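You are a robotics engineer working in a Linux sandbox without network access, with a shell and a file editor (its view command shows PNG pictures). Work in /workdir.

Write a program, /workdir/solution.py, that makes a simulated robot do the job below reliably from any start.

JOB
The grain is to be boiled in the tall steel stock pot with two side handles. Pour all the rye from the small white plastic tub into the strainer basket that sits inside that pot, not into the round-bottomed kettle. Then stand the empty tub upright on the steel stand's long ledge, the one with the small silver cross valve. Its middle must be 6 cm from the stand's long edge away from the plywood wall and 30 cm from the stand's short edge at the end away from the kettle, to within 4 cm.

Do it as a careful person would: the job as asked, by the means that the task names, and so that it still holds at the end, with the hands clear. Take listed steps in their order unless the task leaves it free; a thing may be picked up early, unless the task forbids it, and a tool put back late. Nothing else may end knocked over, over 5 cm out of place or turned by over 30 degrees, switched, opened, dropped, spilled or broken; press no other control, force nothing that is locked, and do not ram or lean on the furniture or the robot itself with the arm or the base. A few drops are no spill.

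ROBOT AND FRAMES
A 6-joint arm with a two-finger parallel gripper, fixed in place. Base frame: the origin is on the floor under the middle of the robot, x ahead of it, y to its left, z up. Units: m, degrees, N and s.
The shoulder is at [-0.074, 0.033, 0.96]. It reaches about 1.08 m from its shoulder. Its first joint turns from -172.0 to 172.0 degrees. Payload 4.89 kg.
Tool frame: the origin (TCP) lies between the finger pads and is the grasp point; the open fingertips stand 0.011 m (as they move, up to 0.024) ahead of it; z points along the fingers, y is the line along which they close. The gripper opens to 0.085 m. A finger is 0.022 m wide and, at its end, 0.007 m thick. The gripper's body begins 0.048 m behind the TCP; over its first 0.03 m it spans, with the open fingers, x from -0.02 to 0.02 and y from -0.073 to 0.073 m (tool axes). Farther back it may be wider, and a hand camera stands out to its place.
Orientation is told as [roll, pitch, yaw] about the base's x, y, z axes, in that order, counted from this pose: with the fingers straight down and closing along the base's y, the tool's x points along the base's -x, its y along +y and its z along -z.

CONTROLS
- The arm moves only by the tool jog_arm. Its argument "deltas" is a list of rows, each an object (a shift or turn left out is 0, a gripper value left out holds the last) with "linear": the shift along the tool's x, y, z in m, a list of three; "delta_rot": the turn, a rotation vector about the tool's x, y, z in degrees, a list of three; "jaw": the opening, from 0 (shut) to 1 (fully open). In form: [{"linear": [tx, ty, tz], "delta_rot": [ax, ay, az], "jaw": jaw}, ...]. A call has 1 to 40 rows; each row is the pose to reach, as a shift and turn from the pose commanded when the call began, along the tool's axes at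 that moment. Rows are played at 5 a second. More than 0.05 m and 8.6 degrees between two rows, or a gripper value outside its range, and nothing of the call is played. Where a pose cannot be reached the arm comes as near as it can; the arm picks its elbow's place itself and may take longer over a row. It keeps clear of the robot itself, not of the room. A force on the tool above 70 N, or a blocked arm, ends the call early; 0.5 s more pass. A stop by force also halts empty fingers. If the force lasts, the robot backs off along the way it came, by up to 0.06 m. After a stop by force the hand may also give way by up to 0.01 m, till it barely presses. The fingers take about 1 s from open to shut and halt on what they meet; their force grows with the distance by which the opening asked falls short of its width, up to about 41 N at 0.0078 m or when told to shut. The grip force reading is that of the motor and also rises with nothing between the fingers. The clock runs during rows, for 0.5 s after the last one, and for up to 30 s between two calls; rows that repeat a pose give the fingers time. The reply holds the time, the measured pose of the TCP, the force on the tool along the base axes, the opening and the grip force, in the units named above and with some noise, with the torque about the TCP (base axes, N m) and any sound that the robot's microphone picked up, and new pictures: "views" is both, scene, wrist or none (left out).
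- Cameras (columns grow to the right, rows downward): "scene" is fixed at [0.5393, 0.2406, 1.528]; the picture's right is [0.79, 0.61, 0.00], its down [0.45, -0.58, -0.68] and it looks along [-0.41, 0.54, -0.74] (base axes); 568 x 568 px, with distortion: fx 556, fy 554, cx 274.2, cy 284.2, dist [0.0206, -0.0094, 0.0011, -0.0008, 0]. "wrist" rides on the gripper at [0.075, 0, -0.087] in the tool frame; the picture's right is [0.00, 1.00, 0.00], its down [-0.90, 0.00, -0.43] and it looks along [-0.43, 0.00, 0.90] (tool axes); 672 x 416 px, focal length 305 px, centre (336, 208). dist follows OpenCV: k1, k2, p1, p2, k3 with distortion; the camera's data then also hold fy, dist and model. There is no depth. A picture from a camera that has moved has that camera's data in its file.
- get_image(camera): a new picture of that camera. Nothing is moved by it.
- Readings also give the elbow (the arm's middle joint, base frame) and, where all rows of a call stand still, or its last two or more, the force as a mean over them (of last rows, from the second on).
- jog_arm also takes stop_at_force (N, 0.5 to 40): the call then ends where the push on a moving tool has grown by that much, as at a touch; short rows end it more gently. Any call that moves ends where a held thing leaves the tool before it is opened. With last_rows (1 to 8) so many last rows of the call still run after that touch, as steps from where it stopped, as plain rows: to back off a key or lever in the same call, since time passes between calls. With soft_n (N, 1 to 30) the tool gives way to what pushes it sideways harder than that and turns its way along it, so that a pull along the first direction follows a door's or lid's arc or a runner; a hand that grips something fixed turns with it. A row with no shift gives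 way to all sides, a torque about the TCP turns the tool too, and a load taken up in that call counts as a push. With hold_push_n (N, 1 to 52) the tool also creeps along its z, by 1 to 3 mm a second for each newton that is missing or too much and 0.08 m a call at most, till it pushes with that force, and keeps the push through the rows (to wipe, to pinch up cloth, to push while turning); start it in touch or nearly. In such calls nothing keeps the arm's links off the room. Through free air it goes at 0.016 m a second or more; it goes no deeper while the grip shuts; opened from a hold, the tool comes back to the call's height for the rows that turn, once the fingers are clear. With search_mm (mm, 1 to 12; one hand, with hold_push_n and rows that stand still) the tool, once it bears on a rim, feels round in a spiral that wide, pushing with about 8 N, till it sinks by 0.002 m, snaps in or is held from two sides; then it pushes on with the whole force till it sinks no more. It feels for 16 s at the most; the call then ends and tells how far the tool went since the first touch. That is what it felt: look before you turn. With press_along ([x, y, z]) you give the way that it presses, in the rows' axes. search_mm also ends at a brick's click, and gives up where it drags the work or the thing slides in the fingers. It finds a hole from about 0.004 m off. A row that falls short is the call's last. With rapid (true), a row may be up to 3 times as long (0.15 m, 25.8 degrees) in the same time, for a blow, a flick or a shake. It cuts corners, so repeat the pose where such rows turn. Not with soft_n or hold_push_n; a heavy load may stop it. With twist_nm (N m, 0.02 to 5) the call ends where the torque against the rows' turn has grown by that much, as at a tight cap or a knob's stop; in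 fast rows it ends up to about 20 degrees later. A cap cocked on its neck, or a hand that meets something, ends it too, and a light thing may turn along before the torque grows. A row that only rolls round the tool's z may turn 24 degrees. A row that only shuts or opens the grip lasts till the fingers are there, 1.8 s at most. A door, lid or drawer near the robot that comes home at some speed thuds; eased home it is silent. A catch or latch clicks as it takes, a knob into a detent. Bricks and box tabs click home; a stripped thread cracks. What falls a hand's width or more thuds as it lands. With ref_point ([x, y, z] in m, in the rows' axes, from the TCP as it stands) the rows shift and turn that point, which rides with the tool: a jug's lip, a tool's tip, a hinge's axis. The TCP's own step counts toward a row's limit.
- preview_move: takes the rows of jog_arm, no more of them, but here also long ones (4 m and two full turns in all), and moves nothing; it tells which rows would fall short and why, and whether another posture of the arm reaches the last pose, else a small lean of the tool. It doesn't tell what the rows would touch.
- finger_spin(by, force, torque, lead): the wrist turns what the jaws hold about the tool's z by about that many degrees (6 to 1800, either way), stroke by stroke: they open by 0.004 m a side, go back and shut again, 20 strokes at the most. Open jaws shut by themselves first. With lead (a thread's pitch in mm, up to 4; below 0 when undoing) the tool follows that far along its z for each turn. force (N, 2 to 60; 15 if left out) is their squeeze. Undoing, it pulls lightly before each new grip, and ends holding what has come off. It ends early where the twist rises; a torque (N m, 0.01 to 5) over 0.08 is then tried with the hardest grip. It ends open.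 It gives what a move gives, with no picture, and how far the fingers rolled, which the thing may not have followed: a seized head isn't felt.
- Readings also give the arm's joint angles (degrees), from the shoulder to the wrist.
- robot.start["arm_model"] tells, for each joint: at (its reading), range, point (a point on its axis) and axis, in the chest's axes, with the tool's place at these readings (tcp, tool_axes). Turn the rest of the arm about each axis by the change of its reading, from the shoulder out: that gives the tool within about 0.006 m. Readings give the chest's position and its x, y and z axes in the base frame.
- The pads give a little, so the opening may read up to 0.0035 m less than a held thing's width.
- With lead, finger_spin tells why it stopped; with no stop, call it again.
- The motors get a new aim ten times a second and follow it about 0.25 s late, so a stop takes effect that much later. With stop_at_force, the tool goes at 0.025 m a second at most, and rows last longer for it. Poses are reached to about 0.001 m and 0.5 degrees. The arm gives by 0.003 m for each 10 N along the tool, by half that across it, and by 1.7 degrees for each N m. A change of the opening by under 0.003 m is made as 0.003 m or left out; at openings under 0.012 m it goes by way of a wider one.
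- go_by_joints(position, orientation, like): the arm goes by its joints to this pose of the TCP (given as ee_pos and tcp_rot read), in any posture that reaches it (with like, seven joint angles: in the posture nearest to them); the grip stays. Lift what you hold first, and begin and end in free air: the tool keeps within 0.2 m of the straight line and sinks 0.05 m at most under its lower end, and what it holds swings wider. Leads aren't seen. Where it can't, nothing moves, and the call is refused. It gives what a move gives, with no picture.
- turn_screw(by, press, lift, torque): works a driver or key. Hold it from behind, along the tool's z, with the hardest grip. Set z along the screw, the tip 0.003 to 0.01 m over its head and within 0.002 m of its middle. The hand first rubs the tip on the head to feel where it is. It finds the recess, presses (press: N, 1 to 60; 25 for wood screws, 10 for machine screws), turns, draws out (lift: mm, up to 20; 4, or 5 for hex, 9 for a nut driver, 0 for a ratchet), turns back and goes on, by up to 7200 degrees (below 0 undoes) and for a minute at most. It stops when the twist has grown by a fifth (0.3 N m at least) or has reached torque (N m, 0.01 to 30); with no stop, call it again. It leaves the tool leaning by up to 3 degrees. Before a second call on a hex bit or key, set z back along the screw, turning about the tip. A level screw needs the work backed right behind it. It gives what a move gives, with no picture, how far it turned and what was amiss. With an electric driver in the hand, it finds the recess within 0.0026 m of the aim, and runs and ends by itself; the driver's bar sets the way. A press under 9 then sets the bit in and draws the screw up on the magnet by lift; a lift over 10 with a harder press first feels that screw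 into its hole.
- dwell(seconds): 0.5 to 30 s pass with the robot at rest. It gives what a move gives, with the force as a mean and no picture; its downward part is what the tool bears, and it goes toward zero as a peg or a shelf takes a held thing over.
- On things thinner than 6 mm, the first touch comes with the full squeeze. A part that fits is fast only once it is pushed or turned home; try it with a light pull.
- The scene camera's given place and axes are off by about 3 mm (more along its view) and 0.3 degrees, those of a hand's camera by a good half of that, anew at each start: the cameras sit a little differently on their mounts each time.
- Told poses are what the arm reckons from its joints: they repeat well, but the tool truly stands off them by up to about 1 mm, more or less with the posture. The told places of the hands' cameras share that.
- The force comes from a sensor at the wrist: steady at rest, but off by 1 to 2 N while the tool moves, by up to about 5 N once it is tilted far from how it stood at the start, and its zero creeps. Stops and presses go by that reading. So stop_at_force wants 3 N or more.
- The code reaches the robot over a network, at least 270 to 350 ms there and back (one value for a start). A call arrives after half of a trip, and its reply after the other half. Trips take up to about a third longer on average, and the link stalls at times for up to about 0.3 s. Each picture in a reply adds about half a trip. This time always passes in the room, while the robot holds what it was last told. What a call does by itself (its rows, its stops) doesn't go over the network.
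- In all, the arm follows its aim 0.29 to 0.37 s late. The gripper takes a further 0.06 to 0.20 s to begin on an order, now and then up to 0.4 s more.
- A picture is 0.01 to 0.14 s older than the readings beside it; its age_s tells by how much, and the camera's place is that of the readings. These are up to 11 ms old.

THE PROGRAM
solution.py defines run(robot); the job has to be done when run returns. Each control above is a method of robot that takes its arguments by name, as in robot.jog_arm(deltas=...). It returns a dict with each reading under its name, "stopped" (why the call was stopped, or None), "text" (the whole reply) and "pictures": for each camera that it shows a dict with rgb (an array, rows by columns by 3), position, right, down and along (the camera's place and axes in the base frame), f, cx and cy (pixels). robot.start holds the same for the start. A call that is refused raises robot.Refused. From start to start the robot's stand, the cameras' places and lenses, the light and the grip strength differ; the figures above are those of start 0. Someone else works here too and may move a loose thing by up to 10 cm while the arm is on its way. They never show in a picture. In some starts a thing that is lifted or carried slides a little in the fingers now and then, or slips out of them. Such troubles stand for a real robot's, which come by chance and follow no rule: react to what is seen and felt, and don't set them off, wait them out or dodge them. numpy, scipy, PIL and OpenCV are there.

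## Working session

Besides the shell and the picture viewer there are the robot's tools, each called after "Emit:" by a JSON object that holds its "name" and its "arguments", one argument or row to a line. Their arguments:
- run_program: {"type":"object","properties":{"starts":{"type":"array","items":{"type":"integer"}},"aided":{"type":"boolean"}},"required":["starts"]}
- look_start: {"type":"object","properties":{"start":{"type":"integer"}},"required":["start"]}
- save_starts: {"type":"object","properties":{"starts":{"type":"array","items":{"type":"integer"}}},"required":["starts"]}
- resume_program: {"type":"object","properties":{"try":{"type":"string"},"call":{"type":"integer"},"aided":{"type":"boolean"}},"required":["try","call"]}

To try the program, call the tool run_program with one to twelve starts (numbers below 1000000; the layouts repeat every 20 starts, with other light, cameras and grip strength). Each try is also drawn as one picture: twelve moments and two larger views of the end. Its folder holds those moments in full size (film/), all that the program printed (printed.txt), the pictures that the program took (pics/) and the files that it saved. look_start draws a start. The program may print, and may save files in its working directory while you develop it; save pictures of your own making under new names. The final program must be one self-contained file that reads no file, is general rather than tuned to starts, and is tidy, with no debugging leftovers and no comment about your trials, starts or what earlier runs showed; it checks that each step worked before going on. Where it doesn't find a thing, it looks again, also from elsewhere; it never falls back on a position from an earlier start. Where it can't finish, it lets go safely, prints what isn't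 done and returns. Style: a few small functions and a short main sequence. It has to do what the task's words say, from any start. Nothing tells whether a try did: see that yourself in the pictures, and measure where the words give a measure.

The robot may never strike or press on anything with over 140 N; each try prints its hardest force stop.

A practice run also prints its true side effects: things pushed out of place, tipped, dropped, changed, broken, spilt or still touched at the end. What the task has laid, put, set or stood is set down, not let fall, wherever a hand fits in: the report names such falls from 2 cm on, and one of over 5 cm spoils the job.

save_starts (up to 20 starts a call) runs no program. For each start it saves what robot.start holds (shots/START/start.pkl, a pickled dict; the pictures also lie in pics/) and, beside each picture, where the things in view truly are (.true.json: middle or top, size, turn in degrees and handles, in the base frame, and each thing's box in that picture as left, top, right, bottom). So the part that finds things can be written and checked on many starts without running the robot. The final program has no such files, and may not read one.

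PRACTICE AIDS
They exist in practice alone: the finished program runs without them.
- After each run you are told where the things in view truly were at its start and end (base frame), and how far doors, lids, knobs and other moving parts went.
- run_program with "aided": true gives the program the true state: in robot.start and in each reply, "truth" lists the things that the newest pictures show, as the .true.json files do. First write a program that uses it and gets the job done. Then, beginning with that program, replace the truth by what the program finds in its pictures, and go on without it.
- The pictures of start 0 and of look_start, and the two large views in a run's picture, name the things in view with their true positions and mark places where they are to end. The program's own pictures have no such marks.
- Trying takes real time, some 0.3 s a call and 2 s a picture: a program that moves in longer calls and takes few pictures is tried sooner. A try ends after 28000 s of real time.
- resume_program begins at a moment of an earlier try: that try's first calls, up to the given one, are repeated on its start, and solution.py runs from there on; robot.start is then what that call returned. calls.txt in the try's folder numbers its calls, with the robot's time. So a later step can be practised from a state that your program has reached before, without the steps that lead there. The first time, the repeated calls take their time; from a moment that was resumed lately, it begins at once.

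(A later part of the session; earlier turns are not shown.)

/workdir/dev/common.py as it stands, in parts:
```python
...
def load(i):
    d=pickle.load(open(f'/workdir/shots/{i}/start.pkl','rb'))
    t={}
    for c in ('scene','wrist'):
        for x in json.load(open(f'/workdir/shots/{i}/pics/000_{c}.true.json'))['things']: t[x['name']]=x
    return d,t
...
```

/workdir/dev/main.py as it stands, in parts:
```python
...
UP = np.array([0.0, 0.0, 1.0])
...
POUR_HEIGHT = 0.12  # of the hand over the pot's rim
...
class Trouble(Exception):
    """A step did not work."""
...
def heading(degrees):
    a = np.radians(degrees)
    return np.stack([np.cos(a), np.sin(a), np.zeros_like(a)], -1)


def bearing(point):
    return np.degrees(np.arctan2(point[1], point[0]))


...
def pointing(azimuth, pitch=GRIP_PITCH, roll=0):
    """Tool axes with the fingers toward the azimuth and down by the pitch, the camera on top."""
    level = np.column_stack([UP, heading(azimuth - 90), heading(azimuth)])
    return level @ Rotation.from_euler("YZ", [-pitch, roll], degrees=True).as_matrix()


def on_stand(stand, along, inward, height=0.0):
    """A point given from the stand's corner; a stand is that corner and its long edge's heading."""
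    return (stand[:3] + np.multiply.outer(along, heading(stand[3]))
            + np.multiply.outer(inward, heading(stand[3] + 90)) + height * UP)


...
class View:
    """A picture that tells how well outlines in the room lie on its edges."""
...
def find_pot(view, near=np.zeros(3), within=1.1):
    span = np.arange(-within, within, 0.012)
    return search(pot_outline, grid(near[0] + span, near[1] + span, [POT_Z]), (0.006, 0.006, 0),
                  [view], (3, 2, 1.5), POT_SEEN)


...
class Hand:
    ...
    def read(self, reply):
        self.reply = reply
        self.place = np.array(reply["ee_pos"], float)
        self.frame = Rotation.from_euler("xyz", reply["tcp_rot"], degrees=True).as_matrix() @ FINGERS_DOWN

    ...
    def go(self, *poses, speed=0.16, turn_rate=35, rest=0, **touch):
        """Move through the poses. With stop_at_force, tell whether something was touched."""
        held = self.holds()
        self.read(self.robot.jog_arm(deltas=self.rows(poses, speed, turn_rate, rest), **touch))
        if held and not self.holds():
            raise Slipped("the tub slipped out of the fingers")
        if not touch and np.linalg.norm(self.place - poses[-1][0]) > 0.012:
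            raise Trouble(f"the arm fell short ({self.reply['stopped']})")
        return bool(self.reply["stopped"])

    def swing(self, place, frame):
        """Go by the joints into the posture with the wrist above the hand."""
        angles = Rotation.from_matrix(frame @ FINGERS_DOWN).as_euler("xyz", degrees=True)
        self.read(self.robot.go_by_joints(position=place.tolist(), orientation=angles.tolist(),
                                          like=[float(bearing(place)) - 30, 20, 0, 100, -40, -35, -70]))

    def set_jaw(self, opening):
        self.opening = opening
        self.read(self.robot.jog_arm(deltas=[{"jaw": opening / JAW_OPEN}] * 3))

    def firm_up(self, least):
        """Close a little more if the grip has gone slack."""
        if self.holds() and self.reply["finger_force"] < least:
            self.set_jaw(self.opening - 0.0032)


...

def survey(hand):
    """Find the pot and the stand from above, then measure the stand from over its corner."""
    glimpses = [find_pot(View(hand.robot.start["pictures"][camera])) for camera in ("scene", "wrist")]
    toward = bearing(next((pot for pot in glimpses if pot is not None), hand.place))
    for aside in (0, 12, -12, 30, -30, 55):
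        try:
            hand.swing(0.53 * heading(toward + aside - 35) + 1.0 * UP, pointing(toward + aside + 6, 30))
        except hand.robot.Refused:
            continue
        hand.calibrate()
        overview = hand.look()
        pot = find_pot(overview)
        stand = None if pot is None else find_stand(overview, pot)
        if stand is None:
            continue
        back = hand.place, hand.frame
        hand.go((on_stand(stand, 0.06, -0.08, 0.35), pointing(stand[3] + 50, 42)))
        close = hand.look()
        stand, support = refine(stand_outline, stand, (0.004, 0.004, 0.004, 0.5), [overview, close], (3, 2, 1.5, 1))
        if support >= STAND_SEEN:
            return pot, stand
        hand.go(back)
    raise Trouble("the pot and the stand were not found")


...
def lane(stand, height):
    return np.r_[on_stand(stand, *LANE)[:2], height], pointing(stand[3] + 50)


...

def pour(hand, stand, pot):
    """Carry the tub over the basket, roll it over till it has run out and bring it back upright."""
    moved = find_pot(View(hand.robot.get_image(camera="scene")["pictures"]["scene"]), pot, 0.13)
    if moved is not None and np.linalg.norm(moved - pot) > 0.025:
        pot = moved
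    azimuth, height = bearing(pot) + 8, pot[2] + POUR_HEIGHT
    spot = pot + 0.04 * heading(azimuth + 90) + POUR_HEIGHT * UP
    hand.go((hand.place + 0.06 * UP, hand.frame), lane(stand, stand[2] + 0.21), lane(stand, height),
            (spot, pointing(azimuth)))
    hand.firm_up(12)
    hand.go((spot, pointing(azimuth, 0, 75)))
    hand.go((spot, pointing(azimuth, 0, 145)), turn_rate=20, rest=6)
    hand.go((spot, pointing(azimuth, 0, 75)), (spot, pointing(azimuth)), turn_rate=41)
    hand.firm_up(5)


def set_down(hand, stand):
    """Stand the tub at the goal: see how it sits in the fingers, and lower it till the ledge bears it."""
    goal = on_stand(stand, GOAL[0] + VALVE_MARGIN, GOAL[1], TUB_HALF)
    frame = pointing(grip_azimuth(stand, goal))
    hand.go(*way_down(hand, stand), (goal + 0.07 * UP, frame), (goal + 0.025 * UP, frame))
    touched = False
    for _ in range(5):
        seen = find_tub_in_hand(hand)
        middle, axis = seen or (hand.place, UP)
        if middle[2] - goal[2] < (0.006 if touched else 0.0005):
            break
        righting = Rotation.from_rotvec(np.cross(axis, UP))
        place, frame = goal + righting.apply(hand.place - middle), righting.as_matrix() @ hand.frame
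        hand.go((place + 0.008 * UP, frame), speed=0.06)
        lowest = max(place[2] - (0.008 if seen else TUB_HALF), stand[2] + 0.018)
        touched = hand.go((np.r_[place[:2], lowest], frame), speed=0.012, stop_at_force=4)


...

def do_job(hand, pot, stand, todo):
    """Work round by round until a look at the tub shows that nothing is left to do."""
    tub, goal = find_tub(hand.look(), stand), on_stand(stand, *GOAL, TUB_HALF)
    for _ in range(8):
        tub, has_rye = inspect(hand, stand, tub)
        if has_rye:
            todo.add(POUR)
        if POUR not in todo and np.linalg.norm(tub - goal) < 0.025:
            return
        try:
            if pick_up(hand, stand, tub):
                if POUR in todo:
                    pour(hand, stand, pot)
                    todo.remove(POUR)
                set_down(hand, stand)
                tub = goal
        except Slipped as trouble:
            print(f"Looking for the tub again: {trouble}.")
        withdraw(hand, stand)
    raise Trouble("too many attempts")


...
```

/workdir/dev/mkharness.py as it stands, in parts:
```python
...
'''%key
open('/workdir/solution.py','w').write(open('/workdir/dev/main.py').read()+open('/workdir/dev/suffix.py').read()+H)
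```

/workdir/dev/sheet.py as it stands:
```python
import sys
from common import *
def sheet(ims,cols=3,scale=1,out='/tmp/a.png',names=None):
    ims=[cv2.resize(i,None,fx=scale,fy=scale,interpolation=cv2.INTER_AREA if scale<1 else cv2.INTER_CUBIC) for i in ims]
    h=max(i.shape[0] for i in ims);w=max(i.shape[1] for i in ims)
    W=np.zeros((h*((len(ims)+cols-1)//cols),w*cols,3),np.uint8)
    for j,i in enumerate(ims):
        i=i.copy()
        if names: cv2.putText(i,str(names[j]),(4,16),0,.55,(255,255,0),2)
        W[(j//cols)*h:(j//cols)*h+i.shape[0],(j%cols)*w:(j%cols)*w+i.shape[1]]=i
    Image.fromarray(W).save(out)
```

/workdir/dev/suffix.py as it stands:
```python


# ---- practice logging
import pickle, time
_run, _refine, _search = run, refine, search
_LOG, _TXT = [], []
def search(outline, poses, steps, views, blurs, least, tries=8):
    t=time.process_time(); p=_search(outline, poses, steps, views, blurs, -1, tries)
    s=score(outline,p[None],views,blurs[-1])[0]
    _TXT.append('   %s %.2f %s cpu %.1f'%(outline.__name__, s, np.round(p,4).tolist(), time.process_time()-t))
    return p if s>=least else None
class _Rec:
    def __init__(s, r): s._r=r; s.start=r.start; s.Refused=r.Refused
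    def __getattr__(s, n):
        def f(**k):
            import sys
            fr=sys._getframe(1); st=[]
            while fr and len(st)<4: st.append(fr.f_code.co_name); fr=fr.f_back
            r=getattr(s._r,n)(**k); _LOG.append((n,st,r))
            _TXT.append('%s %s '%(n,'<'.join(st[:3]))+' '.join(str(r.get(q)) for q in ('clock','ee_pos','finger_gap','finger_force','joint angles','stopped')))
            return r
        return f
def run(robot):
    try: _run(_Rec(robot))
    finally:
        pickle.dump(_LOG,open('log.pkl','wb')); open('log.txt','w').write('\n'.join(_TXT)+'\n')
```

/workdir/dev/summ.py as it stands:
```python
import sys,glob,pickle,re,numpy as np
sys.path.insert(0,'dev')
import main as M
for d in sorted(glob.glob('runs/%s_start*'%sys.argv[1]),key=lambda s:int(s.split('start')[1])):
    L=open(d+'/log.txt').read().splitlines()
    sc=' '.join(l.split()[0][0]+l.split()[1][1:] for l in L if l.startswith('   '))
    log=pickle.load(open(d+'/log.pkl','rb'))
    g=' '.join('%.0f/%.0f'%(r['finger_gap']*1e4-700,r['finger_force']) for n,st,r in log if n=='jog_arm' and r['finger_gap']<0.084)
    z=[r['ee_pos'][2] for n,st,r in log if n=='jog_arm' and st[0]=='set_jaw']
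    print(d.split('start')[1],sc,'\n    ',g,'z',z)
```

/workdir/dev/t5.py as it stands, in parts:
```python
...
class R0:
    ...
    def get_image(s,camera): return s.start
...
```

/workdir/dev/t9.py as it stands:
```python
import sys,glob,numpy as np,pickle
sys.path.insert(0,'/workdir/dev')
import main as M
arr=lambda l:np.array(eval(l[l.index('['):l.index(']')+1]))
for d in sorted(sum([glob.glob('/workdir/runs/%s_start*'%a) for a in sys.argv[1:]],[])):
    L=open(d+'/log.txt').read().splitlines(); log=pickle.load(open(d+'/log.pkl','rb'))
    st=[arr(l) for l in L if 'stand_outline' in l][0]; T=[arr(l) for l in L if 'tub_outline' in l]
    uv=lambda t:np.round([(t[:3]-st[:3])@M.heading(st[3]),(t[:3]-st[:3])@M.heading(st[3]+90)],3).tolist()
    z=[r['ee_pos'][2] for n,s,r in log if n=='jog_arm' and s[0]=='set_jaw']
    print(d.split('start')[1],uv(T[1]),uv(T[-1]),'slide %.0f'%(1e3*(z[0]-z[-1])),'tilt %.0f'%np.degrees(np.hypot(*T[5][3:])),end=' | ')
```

```bash
cd /workdir && python - <<'E'
s=open('dev/main.py').read()
s=s.replace('''        if not touch and np.linalg.norm(self.place - poses[-1][0]) > 0.012:
            raise Trouble(f"the arm fell short ({self.reply['stopped']})")
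        return bool(self.reply["stopped"])
''','''        if not touch:
            self.check_arrival(poses[-1][0])
        return bool(self.reply["stopped"])
''')
s=s.replace('''                                          like=[float(bearing(place)) - 30, 20, 0, 100, -40, -35, -70]))
''','''                                          like=[float(bearing(place)) - 30, 20, 0, 100, -40, -35, -70]))
        self.check_arrival(place)

    def check_arrival(self, place):
        if np.linalg.norm(self.place - place) > 0.012:
            raise Trouble(f"the arm fell short ({self.reply['stopped']})")

    def weigh(self):
        self.read(self.robot.dwell(seconds=0.5))
        return -self.reply["ft_force"][2]
''')
i=s.index('def pour(hand, stand, pot):'); j=s.index('def set_down(')
s=s[:i]+'''def carry_to_basket(hand, stand, pot):
    """Bring the tub up the lane to where its mouth will tip over the middle of the basket."""
    moved = find_pot(View(hand.robot.get_image(camera="scene")["pictures"]["scene"]), pot, 0.13)
    if moved is not None and np.linalg.norm(moved - pot) > 0.025:
        pot = moved
    azimuth = bearing(pot) + 8
    spot = pot + 0.04 * heading(azimuth + 90) + POUR_HEIGHT * UP
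    hand.go((hand.place + 0.06 * UP, hand.frame), lane(stand, stand[2] + 0.21), lane(stand, spot[2]),
            (spot, pointing(azimuth)))
    hand.firm_up(12)


def pour(hand):
    """Roll the tub over and back upright; once more and farther if it has not grown lighter."""
    spot, azimuth, full = hand.place, bearing(hand.frame[:, 2]), hand.weigh()
    on_its_side = spot, pointing(azimuth, 0, 75)
    for roll in (145, 160):
        hand.go(on_its_side)
        hand.go((spot, pointing(azimuth, 0, roll)), turn_rate=20, rest=6)
        hand.go(on_its_side, (spot, pointing(azimuth)), turn_rate=41)
        hand.firm_up(5)
        if hand.weigh() < full - 0.2:
            return


'''+s[j:]
s=s.replace('''                    pour(hand, stand, pot)
''','''                    carry_to_basket(hand, stand, pot)
                    pour(hand)
''')
s=s.replace('''        do_job(hand, pot, stand, todo)
        print("Done''','''        do_job(hand, pot, stand, todo)
        todo.clear()
        hand.go(over_corner(stand))
        print("Done''')
s=s.replace('''        hand.go((on_stand(stand, 0.06, -0.08, 0.35), pointing(stand[3] + 50, 42)))
''','''        hand.go(over_corner(stand))
''')
s=s.replace('''def survey(hand):''','''def over_corner(stand):
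    """A pose clear of everything, from which the stand's corner and its ledge are in view."""
    return on_stand(stand, 0.06, -0.08, 0.35), pointing(stand[3] + 50, 42)


def survey(hand):''')
s=s.replace('''        todo.clear()
''','')
open('dev/main.py','w').write(s)
E
cat dev/main.py dev/suffix.py > solution.py; python -c "import ast;ast.parse(open('solution.py').read())"
```

```text
(no output)
```

Emit:
{"name": "run_program", "arguments": {
  "starts": [40,41,42,43,44,45,46,47,48,49,50,51]
}}

```text
start 40: the program ran to its end; ended at 83 s after 33 calls; force stops 0; side effects: none; picture: runs/012_start40/film.png
truly, at the start (base frame, m): rye tub middle [0.387, 0.773, 0.512], turned -45.0 degrees; big strainer basket middle [0.021, 0.818, 0.552], turned -45.0 degrees
truly, at the end (base frame, m): rye tub middle [0.277, 0.654, 0.512], turned -37.0 degrees; big strainer basket middle [0.021, 0.818, 0.552], turned -45.0 degrees; kettle stand ledge top [0.387, 0.773, 0.452], turned -45.0 degrees; small cross valve middle [0.18, 0.561, 0.508], turned to 0.0 degrees (shut 0.0, open 180.0)
truly, parts that move: small cross valve turns from 0 (shut) to 180 (open) degrees: 0 at the start, 0 to 0 on the way, 0 at the end; red steam valve turns from 0 (shut) to 180 (open) degrees: 0 at the start, 0 to 0 on the way, 0 at the end; basket bail turns from 0 (shut) to 180 (open) degrees: -0 at the start, -0 to -0 on the way, -0 at the end
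Done: the rye is poured and the empty tub stands at its place.

start 41: the program ran to its end; ended at 81 s after 33 calls; force stops 0; side effects: none; picture: runs/012_start41/film.png
truly, at the start (base frame, m): rye tub middle [0.457, 0.702, 0.512], turned -45.0 degrees; big strainer basket middle [0.091, 0.747, 0.552], turned -45.0 degrees; basket bail middle [-0.01, 0.765, 0.733], turned to -0.0 degrees (shut 0.0, open 180.0)
truly, at the end (base frame, m): rye tub middle [0.347, 0.584, 0.512], turned -32.0 degrees; big strainer basket middle [0.091, 0.747, 0.552], turned -45.0 degrees; kettle stand ledge top [0.457, 0.702, 0.452], turned -45.0 degrees; small cross valve middle [0.251, 0.49, 0.508], turned to 0.0 degrees (shut 0.0, open 180.0)
truly, parts that move: basket bail turns from 0 (shut) to 180 (open) degrees: -0 at the start, -0 to -0 on the way, -0 at the end; small cross valve turns from 0 (shut) to 180 (open) degrees: 0 at the start, 0 to 0 on the way, 0 at the end; red steam valve turns from 0 (shut) to 180 (open) degrees: 0 at the start, 0 to 0 on the way, 0 at the end
Done: the rye is poured and the empty tub stands at its place.

start 42: the program ran to its end; ended at 82 s after 33 calls; force stops 0; side effects: none; picture: runs/012_start42/film.png
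truly, at the start (base frame, m): rye tub middle [0.422, 0.738, 0.512], turned -45.0 degrees; big strainer basket middle [0.056, 0.783, 0.552], turned -45.0 degrees
truly, at the end (base frame, m): rye tub middle [0.311, 0.621, 0.512], turned -35.0 degrees; big strainer basket middle [0.056, 0.783, 0.552], turned -45.0 degrees; kettle stand ledge top [0.422, 0.738, 0.452], turned -45.0 degrees; small cross valve middle [0.216, 0.525, 0.508], turned to 0.0 degrees (shut 0.0, open 180.0)
truly, parts that move: small cross valve turns from 0 (shut) to 180 (open) degrees: 0 at the start, 0 to 0 on the way, 0 at the end; red steam valve turns from 0 (shut) to 180 (open) degrees: 0 at the start, 0 to 0 on the way, 0 at the end; basket bail turns from 0 (shut) to 180 (open) degrees: -0 at the start, -0 to -0 on the way, -0 at the end
Done: the rye is poured and the empty tub stands at its place.

start 43: the program ran to its end; ended at 85 s after 33 calls; force stops 0; side effects: none; picture: runs/012_start43/film.png
truly, at the start (base frame, m): rye tub middle [0.387, 0.773, 0.512], turned -45.0 degrees; big strainer basket middle [0.021, 0.818, 0.552], turned -45.0 degrees; basket bail middle [-0.08, 0.836, 0.733], turned to -0.0 degrees (shut 0.0, open 180.0)
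truly, at the end (base frame, m): rye tub middle [0.272, 0.654, 0.512], turned -36.0 degrees; big strainer basket middle [0.021, 0.818, 0.552], turned -45.0 degrees; kettle stand ledge top [0.387, 0.773, 0.452], turned -45.0 degrees; small cross valve middle [0.18, 0.561, 0.508], turned to 0.0 degrees (shut 0.0, open 180.0)
truly, parts that move: basket bail turns from 0 (shut) to 180 (open) degrees: -0 at the start, -0 to -0 on the way, -0 at the end; small cross valve turns from 0 (shut) to 180 (open) degrees: 0 at the start, 0 to 0 on the way, 0 at the end; red steam valve turns from 0 (shut) to 180 (open) degrees: 0 at the start, 0 to 0 on the way, 0 at the end
Done: the rye is poured and the empty tub stands at its place.

start 44: the program ran to its end; ended at 81 s after 33 calls; force stops 0; side effects: none; picture: runs/012_start44/film.png
truly, at the start (base frame, m): rye tub middle [0.457, 0.702, 0.512], turned -45.0 degrees; big strainer basket middle [0.091, 0.747, 0.552], turned -45.0 degrees
truly, at the end (base frame, m): rye tub middle [0.346, 0.584, 0.512], turned -26.0 degrees; big strainer basket middle [0.091, 0.747, 0.552], turned -45.0 degrees; kettle stand ledge top [0.457, 0.702, 0.452], turned -45.0 degrees; small cross valve middle [0.251, 0.49, 0.508], turned to 0.0 degrees (shut 0.0, open 180.0)
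truly, parts that move: small cross valve turns from 0 (shut) to 180 (open) degrees: 0 at the start, 0 to 0 on the way, 0 at the end; red steam valve turns from 0 (shut) to 180 (open) degrees: 0 at the start, 0 to 0 on the way, 0 at the end; basket bail turns from 0 (shut) to 180 (open) degrees: -0 at the start, -0 to -0 on the way, -0 at the end
Done: the rye is poured and the empty tub stands at its place.

start 45: the program ran to its end; ended at 80 s after 33 calls; force stops 0; side effects: none; picture: runs/012_start45/film.png
truly, at the start (base frame, m): rye tub middle [0.422, 0.738, 0.512], turned -45.0 degrees; big strainer basket middle [0.056, 0.783, 0.552], turned -45.0 degrees
truly, at the end (base frame, m): rye tub middle [0.31, 0.619, 0.512], turned -37.0 degrees; big strainer basket middle [0.056, 0.783, 0.552], turned -45.0 degrees; kettle stand ledge top [0.422, 0.738, 0.452], turned -45.0 degrees; small cross valve middle [0.216, 0.525, 0.508], turned to 0.0 degrees (shut 0.0, open 180.0)
truly, parts that move: small cross valve turns from 0 (shut) to 180 (open) degrees: 0 at the start, 0 to 0 on the way, 0 at the end; red steam valve turns from 0 (shut) to 180 (open) degrees: 0 at the start, 0 to 0 on the way, 0 at the end; basket bail turns from 0 (shut) to 180 (open) degrees: -0 at the start, -0 to -0 on the way, -0 at the end
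Done: the rye is poured and the empty tub stands at its place.

start 46: the program ran to its end; ended at 83 s after 33 calls; force stops 0; side effects: none; picture: runs/012_start46/film.png
truly, at the start (base frame, m): rye tub middle [0.387, 0.773, 0.512], turned -45.0 degrees; big strainer basket middle [0.021, 0.818, 0.552], turned -45.0 degrees
truly, at the end (base frame, m): rye tub middle [0.274, 0.653, 0.512], turned -26.0 degrees; big strainer basket middle [0.021, 0.818, 0.552], turned -45.0 degrees; kettle stand ledge top [0.387, 0.773, 0.452], turned -45.0 degrees; small cross valve middle [0.18, 0.561, 0.508], turned to 0.0 degrees (shut 0.0, open 180.0)
truly, parts that move: small cross valve turns from 0 (shut) to 180 (open) degrees: 0 at the start, 0 to 0 on the way, 0 at the end; red steam valve turns from 0 (shut) to 180 (open) degrees: 0 at the start, 0 to 0 on the way, 0 at the end; basket bail turns from 0 (shut) to 180 (open) degrees: -0 at the start, -0 to -0 on the way, -0 at the end
Done: the rye is poured and the empty tub stands at its place.

start 47: the program ran to its end; ended at 81 s after 33 calls; force stops 0; side effects: none; picture: runs/012_start47/film.png
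truly, at the start (base frame, m): rye tub middle [0.457, 0.702, 0.512], turned -45.0 degrees; big strainer basket middle [0.091, 0.747, 0.552], turned -45.0 degrees
truly, at the end (base frame, m): rye tub middle [0.346, 0.583, 0.512], turned -33.0 degrees; big strainer basket middle [0.091, 0.747, 0.552], turned -45.0 degrees; kettle stand ledge top [0.457, 0.702, 0.452], turned -45.0 degrees; small cross valve middle [0.251, 0.49, 0.508], turned to 0.0 degrees (shut 0.0, open 180.0)
truly, parts that move: small cross valve turns from 0 (shut) to 180 (open) degrees: 0 at the start, 0 to 0 on the way, 0 at the end; red steam valve turns from 0 (shut) to 180 (open) degrees: 0 at the start, 0 to 0 on the way, 0 at the end; basket bail turns from 0 (shut) to 180 (open) degrees: -0 at the start, -0 to -0 on the way, -0 at the end
Done: the rye is poured and the empty tub stands at its place.

start 48: the program ran to its end; ended at 99 s after 37 calls; force stops 0; side effects: none; picture: runs/012_start48/film.png
truly, at the start (base frame, m): rye tub middle [0.422, 0.738, 0.512], turned -45.0 degrees; big strainer basket middle [0.056, 0.783, 0.552], turned -45.0 degrees; basket bail middle [-0.045, 0.801, 0.733], turned to -0.0 degrees (shut 0.0, open 180.0)
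truly, at the end (base frame, m): rye tub middle [0.31, 0.62, 0.512], turned -26.0 degrees; big strainer basket middle [0.056, 0.783, 0.552], turned -45.0 degrees; kettle stand ledge top [0.422, 0.738, 0.452], turned -45.0 degrees; small cross valve middle [0.215, 0.525, 0.508], turned to 0.0 degrees (shut 0.0, open 180.0)
truly, parts that move: basket bail turns from 0 (shut) to 180 (open) degrees: -0 at the start, -0 to -0 on the way, -0 at the end; small cross valve turns from 0 (shut) to 180 (open) degrees: 0 at the start, 0 to 0 on the way, 0 at the end; red steam valve turns from 0 (shut) to 180 (open) degrees: 0 at the start, 0 to 0 on the way, 0 at the end
Done: the rye is poured and the empty tub stands at its place.

start 49: the program ran to its end; ended at 83 s after 33 calls; force stops 0; side effects: none; picture: runs/012_start49/film.png
truly, at the start (base frame, m): rye tub middle [0.387, 0.773, 0.512], turned -45.0 degrees; big strainer basket middle [0.021, 0.818, 0.552], turned -45.0 degrees
truly, at the end (base frame, m): rye tub middle [0.276, 0.656, 0.512], turned -37.0 degrees; big strainer basket middle [0.021, 0.818, 0.552], turned -45.0 degrees; kettle stand ledge top [0.387, 0.773, 0.452], turned -45.0 degrees; small cross valve middle [0.18, 0.561, 0.508], turned to 0.0 degrees (shut 0.0, open 180.0)
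truly, parts that move: small cross valve turns from 0 (shut) to 180 (open) degrees: 0 at the start, 0 to 0 on the way, 0 at the end; red steam valve turns from 0 (shut) to 180 (open) degrees: 0 at the start, 0 to 0 on the way, 0 at the end; basket bail turns from 0 (shut) to 180 (open) degrees: -0 at the start, -0 to -0 on the way, -0 at the end
Done: the rye is poured and the empty tub stands at its place.

start 50: the program ran to its end; ended at 80 s after 33 calls; force stops 0; side effects: none; picture: runs/012_start50/film.png
truly, at the start (base frame, m): rye tub middle [0.457, 0.702, 0.512], turned -45.0 degrees; big strainer basket middle [0.091, 0.747, 0.552], turned -45.0 degrees
truly, at the end (base frame, m): rye tub middle [0.345, 0.585, 0.512], turned -26.0 degrees; big strainer basket middle [0.091, 0.747, 0.552], turned -45.0 degrees; kettle stand ledge top [0.457, 0.702, 0.452], turned -45.0 degrees; small cross valve middle [0.251, 0.49, 0.508], turned to 0.0 degrees (shut 0.0, open 180.0)
truly, parts that move: small cross valve turns from 0 (shut) to 180 (open) degrees: 0 at the start, 0 to 0 on the way, 0 at the end; red steam valve turns from 0 (shut) to 180 (open) degrees: 0 at the start, 0 to 0 on the way, 0 at the end; basket bail turns from 0 (shut) to 180 (open) degrees: -0 at the start, -0 to -0 on the way, -0 at the end
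Done: the rye is poured and the empty tub stands at its place.

start 51: the program ran to its end; ended at 82 s after 33 calls; force stops 0; side effects: none; picture: runs/012_start51/film.png
truly, at the start (base frame, m): rye tub middle [0.422, 0.738, 0.512], turned -45.0 degrees; big strainer basket middle [0.056, 0.783, 0.552], turned -45.0 degrees
truly, at the end (base frame, m): rye tub middle [0.311, 0.62, 0.512], turned -26.0 degrees; big strainer basket middle [0.056, 0.783, 0.552], turned -45.0 degrees; kettle stand ledge top [0.422, 0.738, 0.452], turned -45.0 degrees; small cross valve middle [0.216, 0.525, 0.508], turned to 0.0 degrees (shut 0.0, open 180.0)
truly, parts that move: small cross valve turns from 0 (shut) to 180 (open) degrees: 0 at the start, 0 to 0 on the way, 0 at the end; red steam valve turns from 0 (shut) to 180 (open) degrees: 0 at the start, 0 to 0 on the way, 0 at the end; basket bail turns from 0 (shut) to 180 (open) degrees: -0 at the start, -0 to -0 on the way, -0 at the end
Done: the rye is poured and the empty tub stands at its place.
```

```bash
cd /workdir && python dev/t9.py 012; echo; python - <<'E'
import pickle,glob
for d in sorted(glob.glob('/workdir/runs/012_start*')):
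    log=pickle.load(open(d+'/log.pkl','rb'))
    print(d[-2:],[(r['ft_force'][2]) for n,st,r in log if n=='dwell'],' '.join('%.0f/%.0f'%(r['finger_gap']*1e4-700,r['finger_force']) for n,st,r in log if n=='jog_arm' and r['finger_gap']<0.084))
log=pickle.load(open('/workdir/runs/012_start48/log.pkl','rb'))
for n,st,r in log:
    if n!='get_image' and ('pour' in st or 'carry_to_basket' in st or 'pick_up' in st[:2]): print(n,st[:2],r['ft_force'],r['ft_torque'],r['joint angles'])
print([r for n,st,r in log if n=='dwell'][0]['text'])
E
python dev/summ.py 012 | grep -v '^  ' | cut -c1-90
```

```text
40 [0.468, 0.065] [0.307, 0.059] slide -1 tilt 0 | 41 [0.468, 0.065] [0.307, 0.06] slide 2 tilt 1 | 42 [0.468, 0.064] [0.306, 0.06] slide 0 tilt 0 | 43 [0.472, 0.063] [0.306, 0.059] slide -1 tilt 1 | 44 [0.47, 0.063] [0.306, 0.058] slide 5 tilt 0 | 45 [0.469, 0.063] [0.306, 0.059] slide -0 tilt 1 | 46 [0.47, 0.065] [0.306, 0.061] slide 26 tilt 1 | 47 [0.47, 0.065] [0.307, 0.06] slide -0 tilt 0 | 48 [0.469, 0.065] [0.305, 0.06] slide 20 tilt 1 | 49 [0.468, 0.063] [0.307, 0.059] slide -1 tilt 1 | 50 [0.469, 0.062] [0.306, 0.06] slide 7 tilt 1 | 51 [0.469, 0.064] [0.308, 0.06] slide 15 tilt 3 | 
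40 [-0.1, 1.7] 66/26 66/27 66/26 66/27 66/26 66/26 66/26 66/26 66/26
41 [-3.5, -2.5] 59/25 59/25 59/25 56/24 59/20 59/20 59/17 59/18 59/17
42 [0.1, 1.3] 63/23 63/23 60/22 60/22 60/22 60/21 60/22 60/22 60/22
43 [-6.5, -6.1] 60/23 60/22 60/22 60/21 60/21 60/21 60/21 60/22 65/21
44 [-0.3, 1.1] 59/26 59/26 57/24 57/24 57/23 47/20 43/18 43/19 43/19
45 [-1.5, -0.7] 65/19 65/19 65/18 65/19 65/18 65/18 65/18 65/18 65/18
46 [-2.5, -1.9] 64/20 64/20 52/13 52/12 43/11 31/10 29/6 29/7 25/6
47 [0.3, 1.0] 64/17 64/17 60/17 60/16 64/16 64/16 64/16 64/15 64/15
48 [-4.6, -4.5, -3.9] 67/17 67/17 67/16 56/14 56/12 56/12 56/12 56/13 45/10 31/7 31/8 31/8
49 [-3.2, -1.7] 68/23 68/22 68/23 68/23 68/21 68/21 68/22 68/22 68/22
50 [-4.0, -2.8] 68/16 68/16 72/14 72/14 72/13 64/14 45/10 45/10 45/11
51 [-6.7, -5.6] 67/20 64/19 53/15 48/14 48/13 48/13 40/10 37/9 37/10
jog_arm ['set_jaw', 'pick_up'] [-0.1, -5.6, -3.6] [0.73, 0.01, -0.14] [40.6, 87.1, 0.0, 56.1, 28.7, -38.3, -19.7]
jog_arm ['go', 'pick_up'] [-0.1, -5.4, -4.8] [0.7, 0.02, -0.13] [40.7, 85.2, 0.0, 57.7, 28.5, -38.4, -19.7]
jog_arm ['go', 'carry_to_basket'] [0.9, -5.8, -4.6] [0.69, 0.04, 0.03] [78.6, 34.9, 0.0, 90.5, 19.8, -75.3, -4.1]
dwell ['weigh', 'pour'] [1.1, -5.7, -4.6] [0.69, 0.05, 0.05] [78.6, 34.9, 0.0, 90.5, 19.9, -75.2, -4.1]
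jog_arm ['go', 'pour'] [0.4, -5.9, -4.8] [0.51, -0.02, -0.07] [78.4, 36.4, 0.0, 98.9, 45.0, -74.6, 74.9]
jog_arm ['go', 'pour'] [0.9, -6.2, -3.9] [0.52, 0.0, -0.01] [78.4, 36.5, 0.0, 99.0, 45.8, -74.5, 145.0]
jog_arm ['go', 'pour'] [0.7, -5.3, -4.0] [0.71, 0.03, -0.01] [78.8, 34.8, 0.0, 90.4, 19.4, -75.6, -4.0]
dwell ['weigh', 'pour'] [0.6, -4.8, -4.5] [0.76, 0.03, -0.02] [78.8, 34.8, 0.0, 90.4, 19.4, -75.6, -3.9]
jog_arm ['go', 'pour'] [0.5, -6.1, -3.8] [0.51, 0.0, -0.05] [78.4, 36.4, 0.0, 99.0, 45.5, -74.5, 74.9]
jog_arm ['go', 'pour'] [0.8, -6.0, -3.7] [0.47, 0.0, 0.01] [78.4, 36.5, 0.0, 99.1, 45.6, -74.7, 160.3]
jog_arm ['go', 'pour'] [0.1, -5.1, -3.9] [0.69, 0.01, -0.09] [78.6, 34.8, 0.0, 90.4, 19.5, -75.2, -4.0]
dwell ['weigh', 'pour'] [0.3, -5.5, -3.9] [0.7, 0.03, -0.06] [78.6, 34.8, 0.0, 90.4, 19.5, -75.2, -3.9]
clock: 40.7
ee_pos: [0.0186, 0.785, 0.9225]
tcp_rot: [0.0, 75.0, -86.1]
ft_force: [1.1, -5.7, -4.6]
mean force: [0.65, -5.58, -4.68]
ft_torque: [0.69, 0.05, 0.05]
finger_gap: 0.0767
finger_force: 16.1
joint angles: [78.6, 34.9, 0.0, 90.5, 19.9, -75.2, -4.1]
elbow: [0.1009, 0.2401, 1.3089]
chest position: [0.0001, 0.0002, 0.96]
chest axes: [[1.0, 0.0, 0.0], [0.0, 1.0, 0.0], [0.0, 0.0, 1.0]]
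40 p.53 p.25 f.66 p.79 s.61 t.69 t.77 t.76 t.76 t.65 p.53 t.72 t.71 t.80 
41 p.90 p.73 f.63 p.83 s.55 t.70 t.79 t.75 t.75 t.62 p.88 t.67 t.66 t.78 
42 p.82 p.21 f.64 p.75 s.62 t.67 t.75 t.70 t.71 t.62 p.83 t.70 t.69 t.73 
43 p.75 p.42 f.59 p.76 s.59 t.69 t.77 t.75 t.74 t.62 p.76 t.69 t.69 t.79 
44 p.79 p.51 f.66 p.81 s.60 t.71 t.78 t.77 t.78 t.64 p.78 t.73 t.75 t.75 
45 p.72 p.26 f.71 p.80 s.65 t.71 t.79 t.73 t.78 t.65 p.82 t.71 t.71 t.78 
46 p.74 p.26 f.68 p.84 s.64 t.69 t.79 t.73 t.76 t.67 p.73 t.79 t.60 t.82 
47 p.79 p.73 f.62 p.79 s.61 t.68 t.73 t.75 t.70 t.66 p.80 t.72 t.72 t.75 
48 p.85 p.41 f.60 p.72 s.61 t.64 t.67 t.71 t.69 t.61 p.87 t.66 t.63 t.68 
49 p.85 p.25 f.71 p.78 s.62 t.71 t.80 t.78 t.77 t.64 p.86 t.70 t.67 t.81 
50 p.89 p.31 f.69 p.85 s.62 t.75 t.83 t.77 t.79 t.68 p.89 t.72 t.76 t.84 
51 p.79 p.41 f.72 p.81 s.62 t.69 t.78 t.78 t.78 t.64 p.80 t.68 t.70 t.79 
```

```bash
cd /workdir && python - <<'E'
import pickle,glob,sys
sys.path.insert(0,'dev')
for d in sorted(glob.glob('/workdir/runs/012_start*')):
    log=pickle.load(open(d+'/log.pkl','rb'))
    w=[(r['mean force'][2]) for n,st,r in log if n=='dwell']
    print(d[-2:],round(w[1]-w[0],2),end=' | ')
print()
from sheet import *
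ims=[];names=[]
for s in (46,51):
    p=sorted(glob.glob(f'/workdir/runs/012_start{s}/pics/*wrist.png'))
    for f in p[-3:-1]: ims.append(np.array(Image.open(f).convert('RGB'))); names.append(str(s)+' '+f[-13:])
sheet(ims,cols=2,names=names,scale=.8)
E
grep -A12 'go<set_down' runs/012_start46/log.txt | head -12 | cut -c1-170
```

```text
40 1.23 | 41 1.1 | 42 1.02 | 43 0.15 | 44 1.22 | 45 0.75 | 46 0.52 | 47 0.79 | 48 0.5 | 49 1.62 | 50 1.28 | 51 1.11 | 
jog_arm go<set_down<do_job 64.8 [0.2747, 0.6528, 0.5373] 0.0729 6.0 [42.4, 76.2, 0.0, 86.0, 43.3, -32.8, -24.7] None
get_image look<find_tub_in_hand<set_down None None None None None None
   tub_outline 0.79 [0.2743, 0.6581, 0.5616, 0.0, 0.0225] cpu 0.4
jog_arm go<set_down<do_job 68.1 [0.2749, 0.6499, 0.4956] 0.0729 6.6 [42.0, 81.8, 0.0, 82.5, 46.8, -31.9, -24.0] None
jog_arm go<set_down<do_job 70.3 [0.2749, 0.6497, 0.4875] 0.0725 5.8 [42.0, 82.9, 0.0, 81.6, 47.1, -31.9, -23.9] stopped in row 7: the force on the tool changed by as much
get_image look<find_tub_in_hand<set_down None None None None None None
   tub_outline 0.60 [0.274, 0.6543, 0.5127, 0.0, 0.0112] cpu 0.3
jog_arm set_jaw<withdraw<do_job 73.0 [0.2749, 0.6497, 0.4878] 0.0851 0.0 [42.0, 82.9, 0.0, 81.6, 47.1, -31.9, -23.9] None
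jog_arm go<withdraw<do_job 76.8 [0.2979, 0.5449, 0.6408] 0.0851 0.0 [29.2, 62.9, 0.0, 103.1, 34.9, -21.2, -39.5] None
jog_arm go<inspect<do_job 79.2 [0.2831, 0.5499, 0.6467] 0.0851 0.2 [38.8, 53.8, 0.0, 100.3, 3.7, -50.3, -48.2] None
get_image look<inspect<do_job None None None None None None
   tub_outline 0.82 [0.2737, 0.6536, 0.5127, 0.0, 0.0] cpu 0.3
```

View /tmp/a.png

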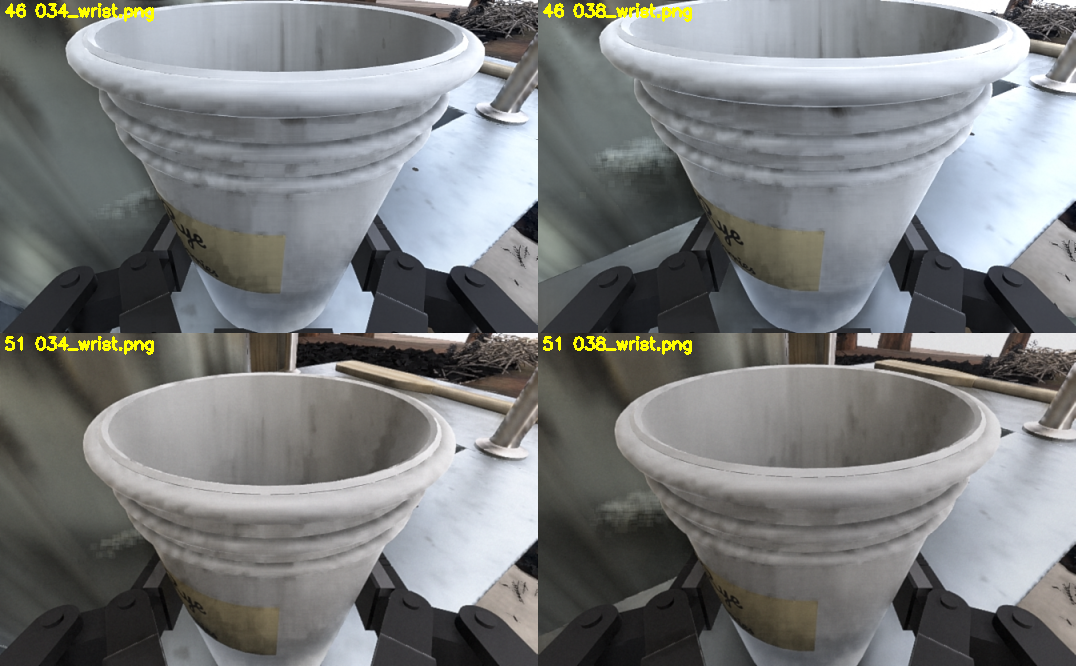

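```bash
cd /workdir && python - <<'E'
s=open('dev/main.py').read()
s=s.replace('''        self.read(self.robot.dwell(seconds=0.5))
        return -self.reply["ft_force"][2]
''','''        self.read(self.robot.dwell(seconds=0.5))
        return -self.reply["mean force"][2]
''')
open('dev/main.py','w').write(s)
E
sed -n '1,45p' dev/main.py; echo ...; sed -n '/^class Hand/,$p' dev/main.py; wc -l dev/main.py; awk 'length>120' dev/main.py; python -m pyflakes dev/main.py 2>&1 | head
```

```text
"""Pour the rye into the strainer basket, then stand the empty tub at its place on the ledge.

Things are found by fitting their outlines to the edges in the pictures. The tub is taken from
the side, rolled over above the basket and set down by touch.
"""
import cv2
import numpy as np
from scipy.spatial.transform import Rotation, Slerp

UP = np.array([0.0, 0.0, 1.0])
FINGERS_DOWN = np.diag([-1.0, 1.0, -1.0])

# Shapes of the things (m).
LEDGE_Z, LEDGE_WIDTH, END_WIDTH, TROUGH_END = 0.452, 0.127, 0.027, 0.708
POT_Z = 0.802
POT_RINGS = ((0.200, 0.0), (0.193, 0.001), (0.178, -0.024))  # radius, height from the rim
TUB_HALF = 0.060
TUB_BEAD = (0.0415, 0.0574, 0.003)  # the rolled rim: radius, height from the middle, thickness
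TUB_MOUTH = (0.0402, 0.0604)
TUB_WALL = ((0.0348, -0.057), (0.0403, 0.030))
JAW_OPEN = 0.085

# The least edge support at which a thing counts as seen.
POT_SEEN, STAND_SEEN, TUB_SEEN, FINGERS_SEEN = 0.52, 0.46, 0.47, 0.40

# Places on the stand: (along the ledge from its short edge, in from its long edge).
GOAL = (0.30, 0.06)
VALVE_MARGIN = 0.007  # aim this much beyond the goal, so that the knuckles keep off the valve
LANE = (0.37, -0.04)  # here the hand can rise and sink clear of the pot's handle and the kettle

GRIP_PITCH = 15  # degrees by which the fingers point down when they hold the tub upright
GRIP_WIDTH = 0.070  # a little under the tub's width, for a gentle hold
POUR_HEIGHT = 0.12  # of the hand over the pot's rim

POUR, PLACE = "pour the rye into the basket", "stand the empty tub at its place"


class Trouble(Exception):
    """A step did not work."""


class Slipped(Trouble):
    """The tub is not in the fingers."""


...
class Hand:
    """Moves the tool through poses (place, axes) in the base frame and keeps its last readings."""

    def __init__(self, robot):
        self.robot = robot
        self.opening = JAW_OPEN
        self.camera_shift = np.zeros(3)
        self.read(robot.start)

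    def read(self, reply):
        self.reply = reply
        self.place = np.array(reply["ee_pos"], float)
        self.frame = Rotation.from_euler("xyz", reply["tcp_rot"], degrees=True).as_matrix() @ FINGERS_DOWN

    def holds(self):
        return self.opening < JAW_OPEN and self.reply["finger_force"] > 1.5 and self.reply["finger_gap"] > 0.06

    def look(self):
        return View(self.robot.get_image(camera="wrist")["pictures"]["wrist"], self.frame @ self.camera_shift)

    def calibrate(self):
        """Learn from the open fingers in the picture how the camera sits on its mount."""
        view = View(self.robot.get_image(camera="wrist")["pictures"]["wrist"], self.place, self.frame)
        shifts = grid(*[np.arange(-0.009, 0.0091, 0.001)] * 3)
        shift = search(finger_outline, shifts, (0.0005,) * 3, [view], (2, 1.5, 1), FINGERS_SEEN, 3)
        if shift is not None:
            self.camera_shift = shift

    def rows(self, poses, speed, turn_rate, rest):
        """Rows through the poses at an even pace, eased at the ends and corners."""
        shifts = np.array([np.zeros(3)] + [(place - self.place) @ self.frame for place, _ in poses])
        turns = Rotation.from_matrix([np.eye(3)] + [self.frame.T @ frame for _, frame in poses])
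        spans = np.maximum(np.linalg.norm(np.diff(shifts, axis=0), axis=1) / speed,
                           np.degrees((turns[:-1].inv() * turns[1:]).magnitude()) / turn_rate)
        times = np.r_[0, np.cumsum(spans + 1e-3)]
        ticks = np.linspace(0, times[-1], min(int(5 * times[-1]) + 2, 39 - rest))
        path = np.column_stack([np.interp(ticks, times, s) for s in shifts.T]
                               + [Slerp(times, turns)(ticks).as_rotvec(degrees=True)])
        path = np.pad(path, ((1, 2 + rest), (0, 0)), "edge")
        return [{"linear": row[:3].tolist(), "delta_rot": row[3:].tolist()}
                for row in (path[:-2] + path[1:-1] + path[2:]) / 3]

    def go(self, *poses, speed=0.16, turn_rate=35, rest=0, **touch):
        """Move through the poses. With stop_at_force, tell whether something was touched."""
        held = self.holds()
        self.read(self.robot.jog_arm(deltas=self.rows(poses, speed, turn_rate, rest), **touch))
        if held and not self.holds():
            raise Slipped("the tub slipped out of the fingers")
        if not touch:
            self.check_arrival(poses[-1][0])
        return bool(self.reply["stopped"])

    def swing(self, place, frame):
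        """Go by the joints into the posture with the wrist above the hand."""
        angles = Rotation.from_matrix(frame @ FINGERS_DOWN).as_euler("xyz", degrees=True)
        self.read(self.robot.go_by_joints(position=place.tolist(), orientation=angles.tolist(),
                                          like=[float(bearing(place)) - 30, 20, 0, 100, -40, -35, -70]))
        self.check_arrival(place)

    def check_arrival(self, place):
        if np.linalg.norm(self.place - place) > 0.012:
            raise Trouble(f"the arm fell short ({self.reply['stopped']})")

    def weigh(self):
        self.read(self.robot.dwell(seconds=0.5))
        return -self.reply["mean force"][2]

    def set_jaw(self, opening):
        self.opening = opening
        self.read(self.robot.jog_arm(deltas=[{"jaw": opening / JAW_OPEN}] * 3))

    def firm_up(self, least):
        """Close a little more if the grip has gone slack."""
        if self.holds() and self.reply["finger_force"] < least:
            self.set_jaw(self.opening - 0.0032)


# ---------------------------------------------------------------- the steps of the job

def over_corner(stand):
    """A pose clear of everything, from which the stand's corner and its ledge are in view."""
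    return on_stand(stand, 0.06, -0.08, 0.35), pointing(stand[3] + 50, 42)


def survey(hand):
    """Find the pot and the stand from above, then measure the stand from over its corner."""
    glimpses = [find_pot(View(hand.robot.start["pictures"][camera])) for camera in ("scene", "wrist")]
    toward = bearing(next((pot for pot in glimpses if pot is not None), hand.place))
    for aside in (0, 12, -12, 30, -30, 55):
        try:
            hand.swing(0.53 * heading(toward + aside - 35) + 1.0 * UP, pointing(toward + aside + 6, 30))
        except hand.robot.Refused:
            continue
        hand.calibrate()
        overview = hand.look()
        pot = find_pot(overview)
        stand = None if pot is None else find_stand(overview, pot)
        if stand is None:
            continue
        back = hand.place, hand.frame
        hand.go(over_corner(stand))
        close = hand.look()
        stand, support = refine(stand_outline, stand, (0.004, 0.004, 0.004, 0.5), [overview, close], (3, 2, 1.5, 1))
        if support >= STAND_SEEN:
            return pot, stand
        hand.go(back)
    raise Trouble("the pot and the stand were not found")


def inspect(hand, stand, guess):
    """Find the tub and look down into it; return its middle and whether there is rye in it."""
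    for along in (0.45, 0.3, 0.55, 0.2, 0.45):
        aim = on_stand(stand, along, GOAL[1], TUB_HALF) if guess is None else guess
        azimuth = grip_azimuth(stand, aim) - 5
        hand.go((aim - 0.10 * heading(azimuth) + 0.135 * UP, pointing(azimuth, 42)))
        view = hand.look()
        guess = find_tub(view, stand)
        if guess is not None and np.linalg.norm(guess - aim) < 0.025:
            return guess, holds_rye(view, guess)
    raise Trouble("the tub was not found upright on the ledge")


def reach(hand, stand, tub):
    """Bring the open fingers round the tub, looking on the way; False if it has gone from its place."""
    frame = pointing(grip_azimuth(stand, tub))
    outside = tub - 0.15 * frame[:, 2]
    hand.go((outside + 0.09 * UP, frame), (outside, frame))
    for short in (0.065, 0.0):
        seen = find_tub(hand.look(), stand)
        if seen is None or np.linalg.norm(seen - tub) > 0.012:
            return False
        tub = seen
        hand.go((tub - short * frame[:, 2] + 0.002 * UP, frame), speed=0.07)
    seen = find_tub_in_hand(hand)
    return seen is not None and np.linalg.norm(seen[0] - hand.place) < 0.009


def pick_up(hand, stand, tub):
    """Take the tub from the side and lift it off the ledge; False if it was not there to take."""
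    if not reach(hand, stand, tub):
        return False
    hand.set_jaw(GRIP_WIDTH)
    if not hand.holds():
        return False
    hand.firm_up(14)
    hand.go((hand.place + 0.015 * UP, hand.frame), speed=0.04)
    return True


def lane(stand, height):
    return np.r_[on_stand(stand, *LANE)[:2], height], pointing(stand[3] + 50)


def way_down(hand, stand):
    """The poses that lead down the lane; none if the hand is already near the ledge."""
    return [lane(stand, hand.place[2]), lane(stand, stand[2] + 0.21)] if hand.place[2] > stand[2] + 0.25 else []


def carry_to_basket(hand, stand, pot):
    """Bring the tub up the lane to where its mouth will tip over the middle of the basket."""
    moved = find_pot(View(hand.robot.get_image(camera="scene")["pictures"]["scene"]), pot, 0.13)
    if moved is not None and np.linalg.norm(moved - pot) > 0.025:
        pot = moved
    azimuth = bearing(pot) + 8
    spot = pot + 0.04 * heading(azimuth + 90) + POUR_HEIGHT * UP
    hand.go((hand.place + 0.06 * UP, hand.frame), lane(stand, stand[2] + 0.21), lane(stand, spot[2]),
            (spot, pointing(azimuth)))
    hand.firm_up(12)


def pour(hand):
    """Roll the tub over and back upright; once more and farther if it has not grown lighter."""
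    spot, azimuth, full = hand.place, bearing(hand.frame[:, 2]), hand.weigh()
    on_its_side = spot, pointing(azimuth, 0, 75)
    for roll in (145, 160):
        hand.go(on_its_side)
        hand.go((spot, pointing(azimuth, 0, roll)), turn_rate=20, rest=6)
        hand.go(on_its_side, (spot, pointing(azimuth)), turn_rate=41)
        hand.firm_up(5)
        if hand.weigh() < full - 0.2:
            return


def set_down(hand, stand):
    """Stand the tub at the goal: see how it sits in the fingers, and lower it till the ledge bears it."""
    goal = on_stand(stand, GOAL[0] + VALVE_MARGIN, GOAL[1], TUB_HALF)
    frame = pointing(grip_azimuth(stand, goal))
    hand.go(*way_down(hand, stand), (goal + 0.07 * UP, frame), (goal + 0.025 * UP, frame))
    touched = False
    for _ in range(5):
        seen = find_tub_in_hand(hand)
        middle, axis = seen or (hand.place, UP)
        if middle[2] - goal[2] < (0.006 if touched else 0.0005):
            break
        righting = Rotation.from_rotvec(np.cross(axis, UP))
        place, frame = goal + righting.apply(hand.place - middle), righting.as_matrix() @ hand.frame
        hand.go((place + 0.008 * UP, frame), speed=0.06)
        lowest = max(place[2] - (0.008 if seen else TUB_HALF), stand[2] + 0.018)
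        touched = hand.go((np.r_[place[:2], lowest], frame), speed=0.012, stop_at_force=4)


def withdraw(hand, stand):
    """Open the fingers and bring them clear of the tub, to a place above and beside the ledge."""
    if hand.opening < JAW_OPEN:
        hand.set_jaw(JAW_OPEN)
    away = hand.place - 0.11 * hand.frame[:, 2]
    backward = [(away, hand.frame), (np.r_[away[:2], stand[2] + 0.19], hand.frame)]
    hand.go(*(way_down(hand, stand) or backward), speed=0.1)


def let_go(hand, stand):
    """After trouble: stand the tub on the ledge if it is still held, and draw the hand clear."""
    try:
        if hand.holds():
            hand.go((hand.place + 0.01 * UP, pointing(bearing(hand.frame[:, 2]))))
            set_down(hand, stand)
        if hand.opening < JAW_OPEN or hand.place[2] < stand[2] + 0.15:
            withdraw(hand, stand)
    except (Trouble, hand.robot.Refused) as trouble:
        print(f"The hand could not be drawn clear: {trouble}.")


def do_job(hand, pot, stand, todo):
    """Work round by round until a look at the tub shows that nothing is left to do."""
    tub, goal = find_tub(hand.look(), stand), on_stand(stand, *GOAL, TUB_HALF)
    for _ in range(8):
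        tub, has_rye = inspect(hand, stand, tub)
        if has_rye:
            todo.add(POUR)
        if POUR not in todo and np.linalg.norm(tub - goal) < 0.025:
            return
        try:
            if pick_up(hand, stand, tub):
                if POUR in todo:
                    carry_to_basket(hand, stand, pot)
                    pour(hand)
                    todo.remove(POUR)
                set_down(hand, stand)
                tub = goal
        except Slipped as trouble:
            print(f"Looking for the tub again: {trouble}.")
        withdraw(hand, stand)
    raise Trouble("too many attempts")


def run(robot):
    hand, stand, todo = Hand(robot), None, {POUR, PLACE}
    try:
        pot, stand = survey(hand)
        do_job(hand, pot, stand, todo)
        hand.go(over_corner(stand))
        print("Done: the rye is poured and the empty tub stands at its place.")
    except (Trouble, robot.Refused) as trouble:
        if stand is not None:
            let_go(hand, stand)
        print(f"Not done: {' and '.join(sorted(todo))}; {trouble}.")
518 dev/main.py
    points, ways = segments(*[((x, y, tip), (x, y, root), 12) for x, y in ((half, outer), (half, inner), (-half, inner))],
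python3.13: No module named pyflakes
```

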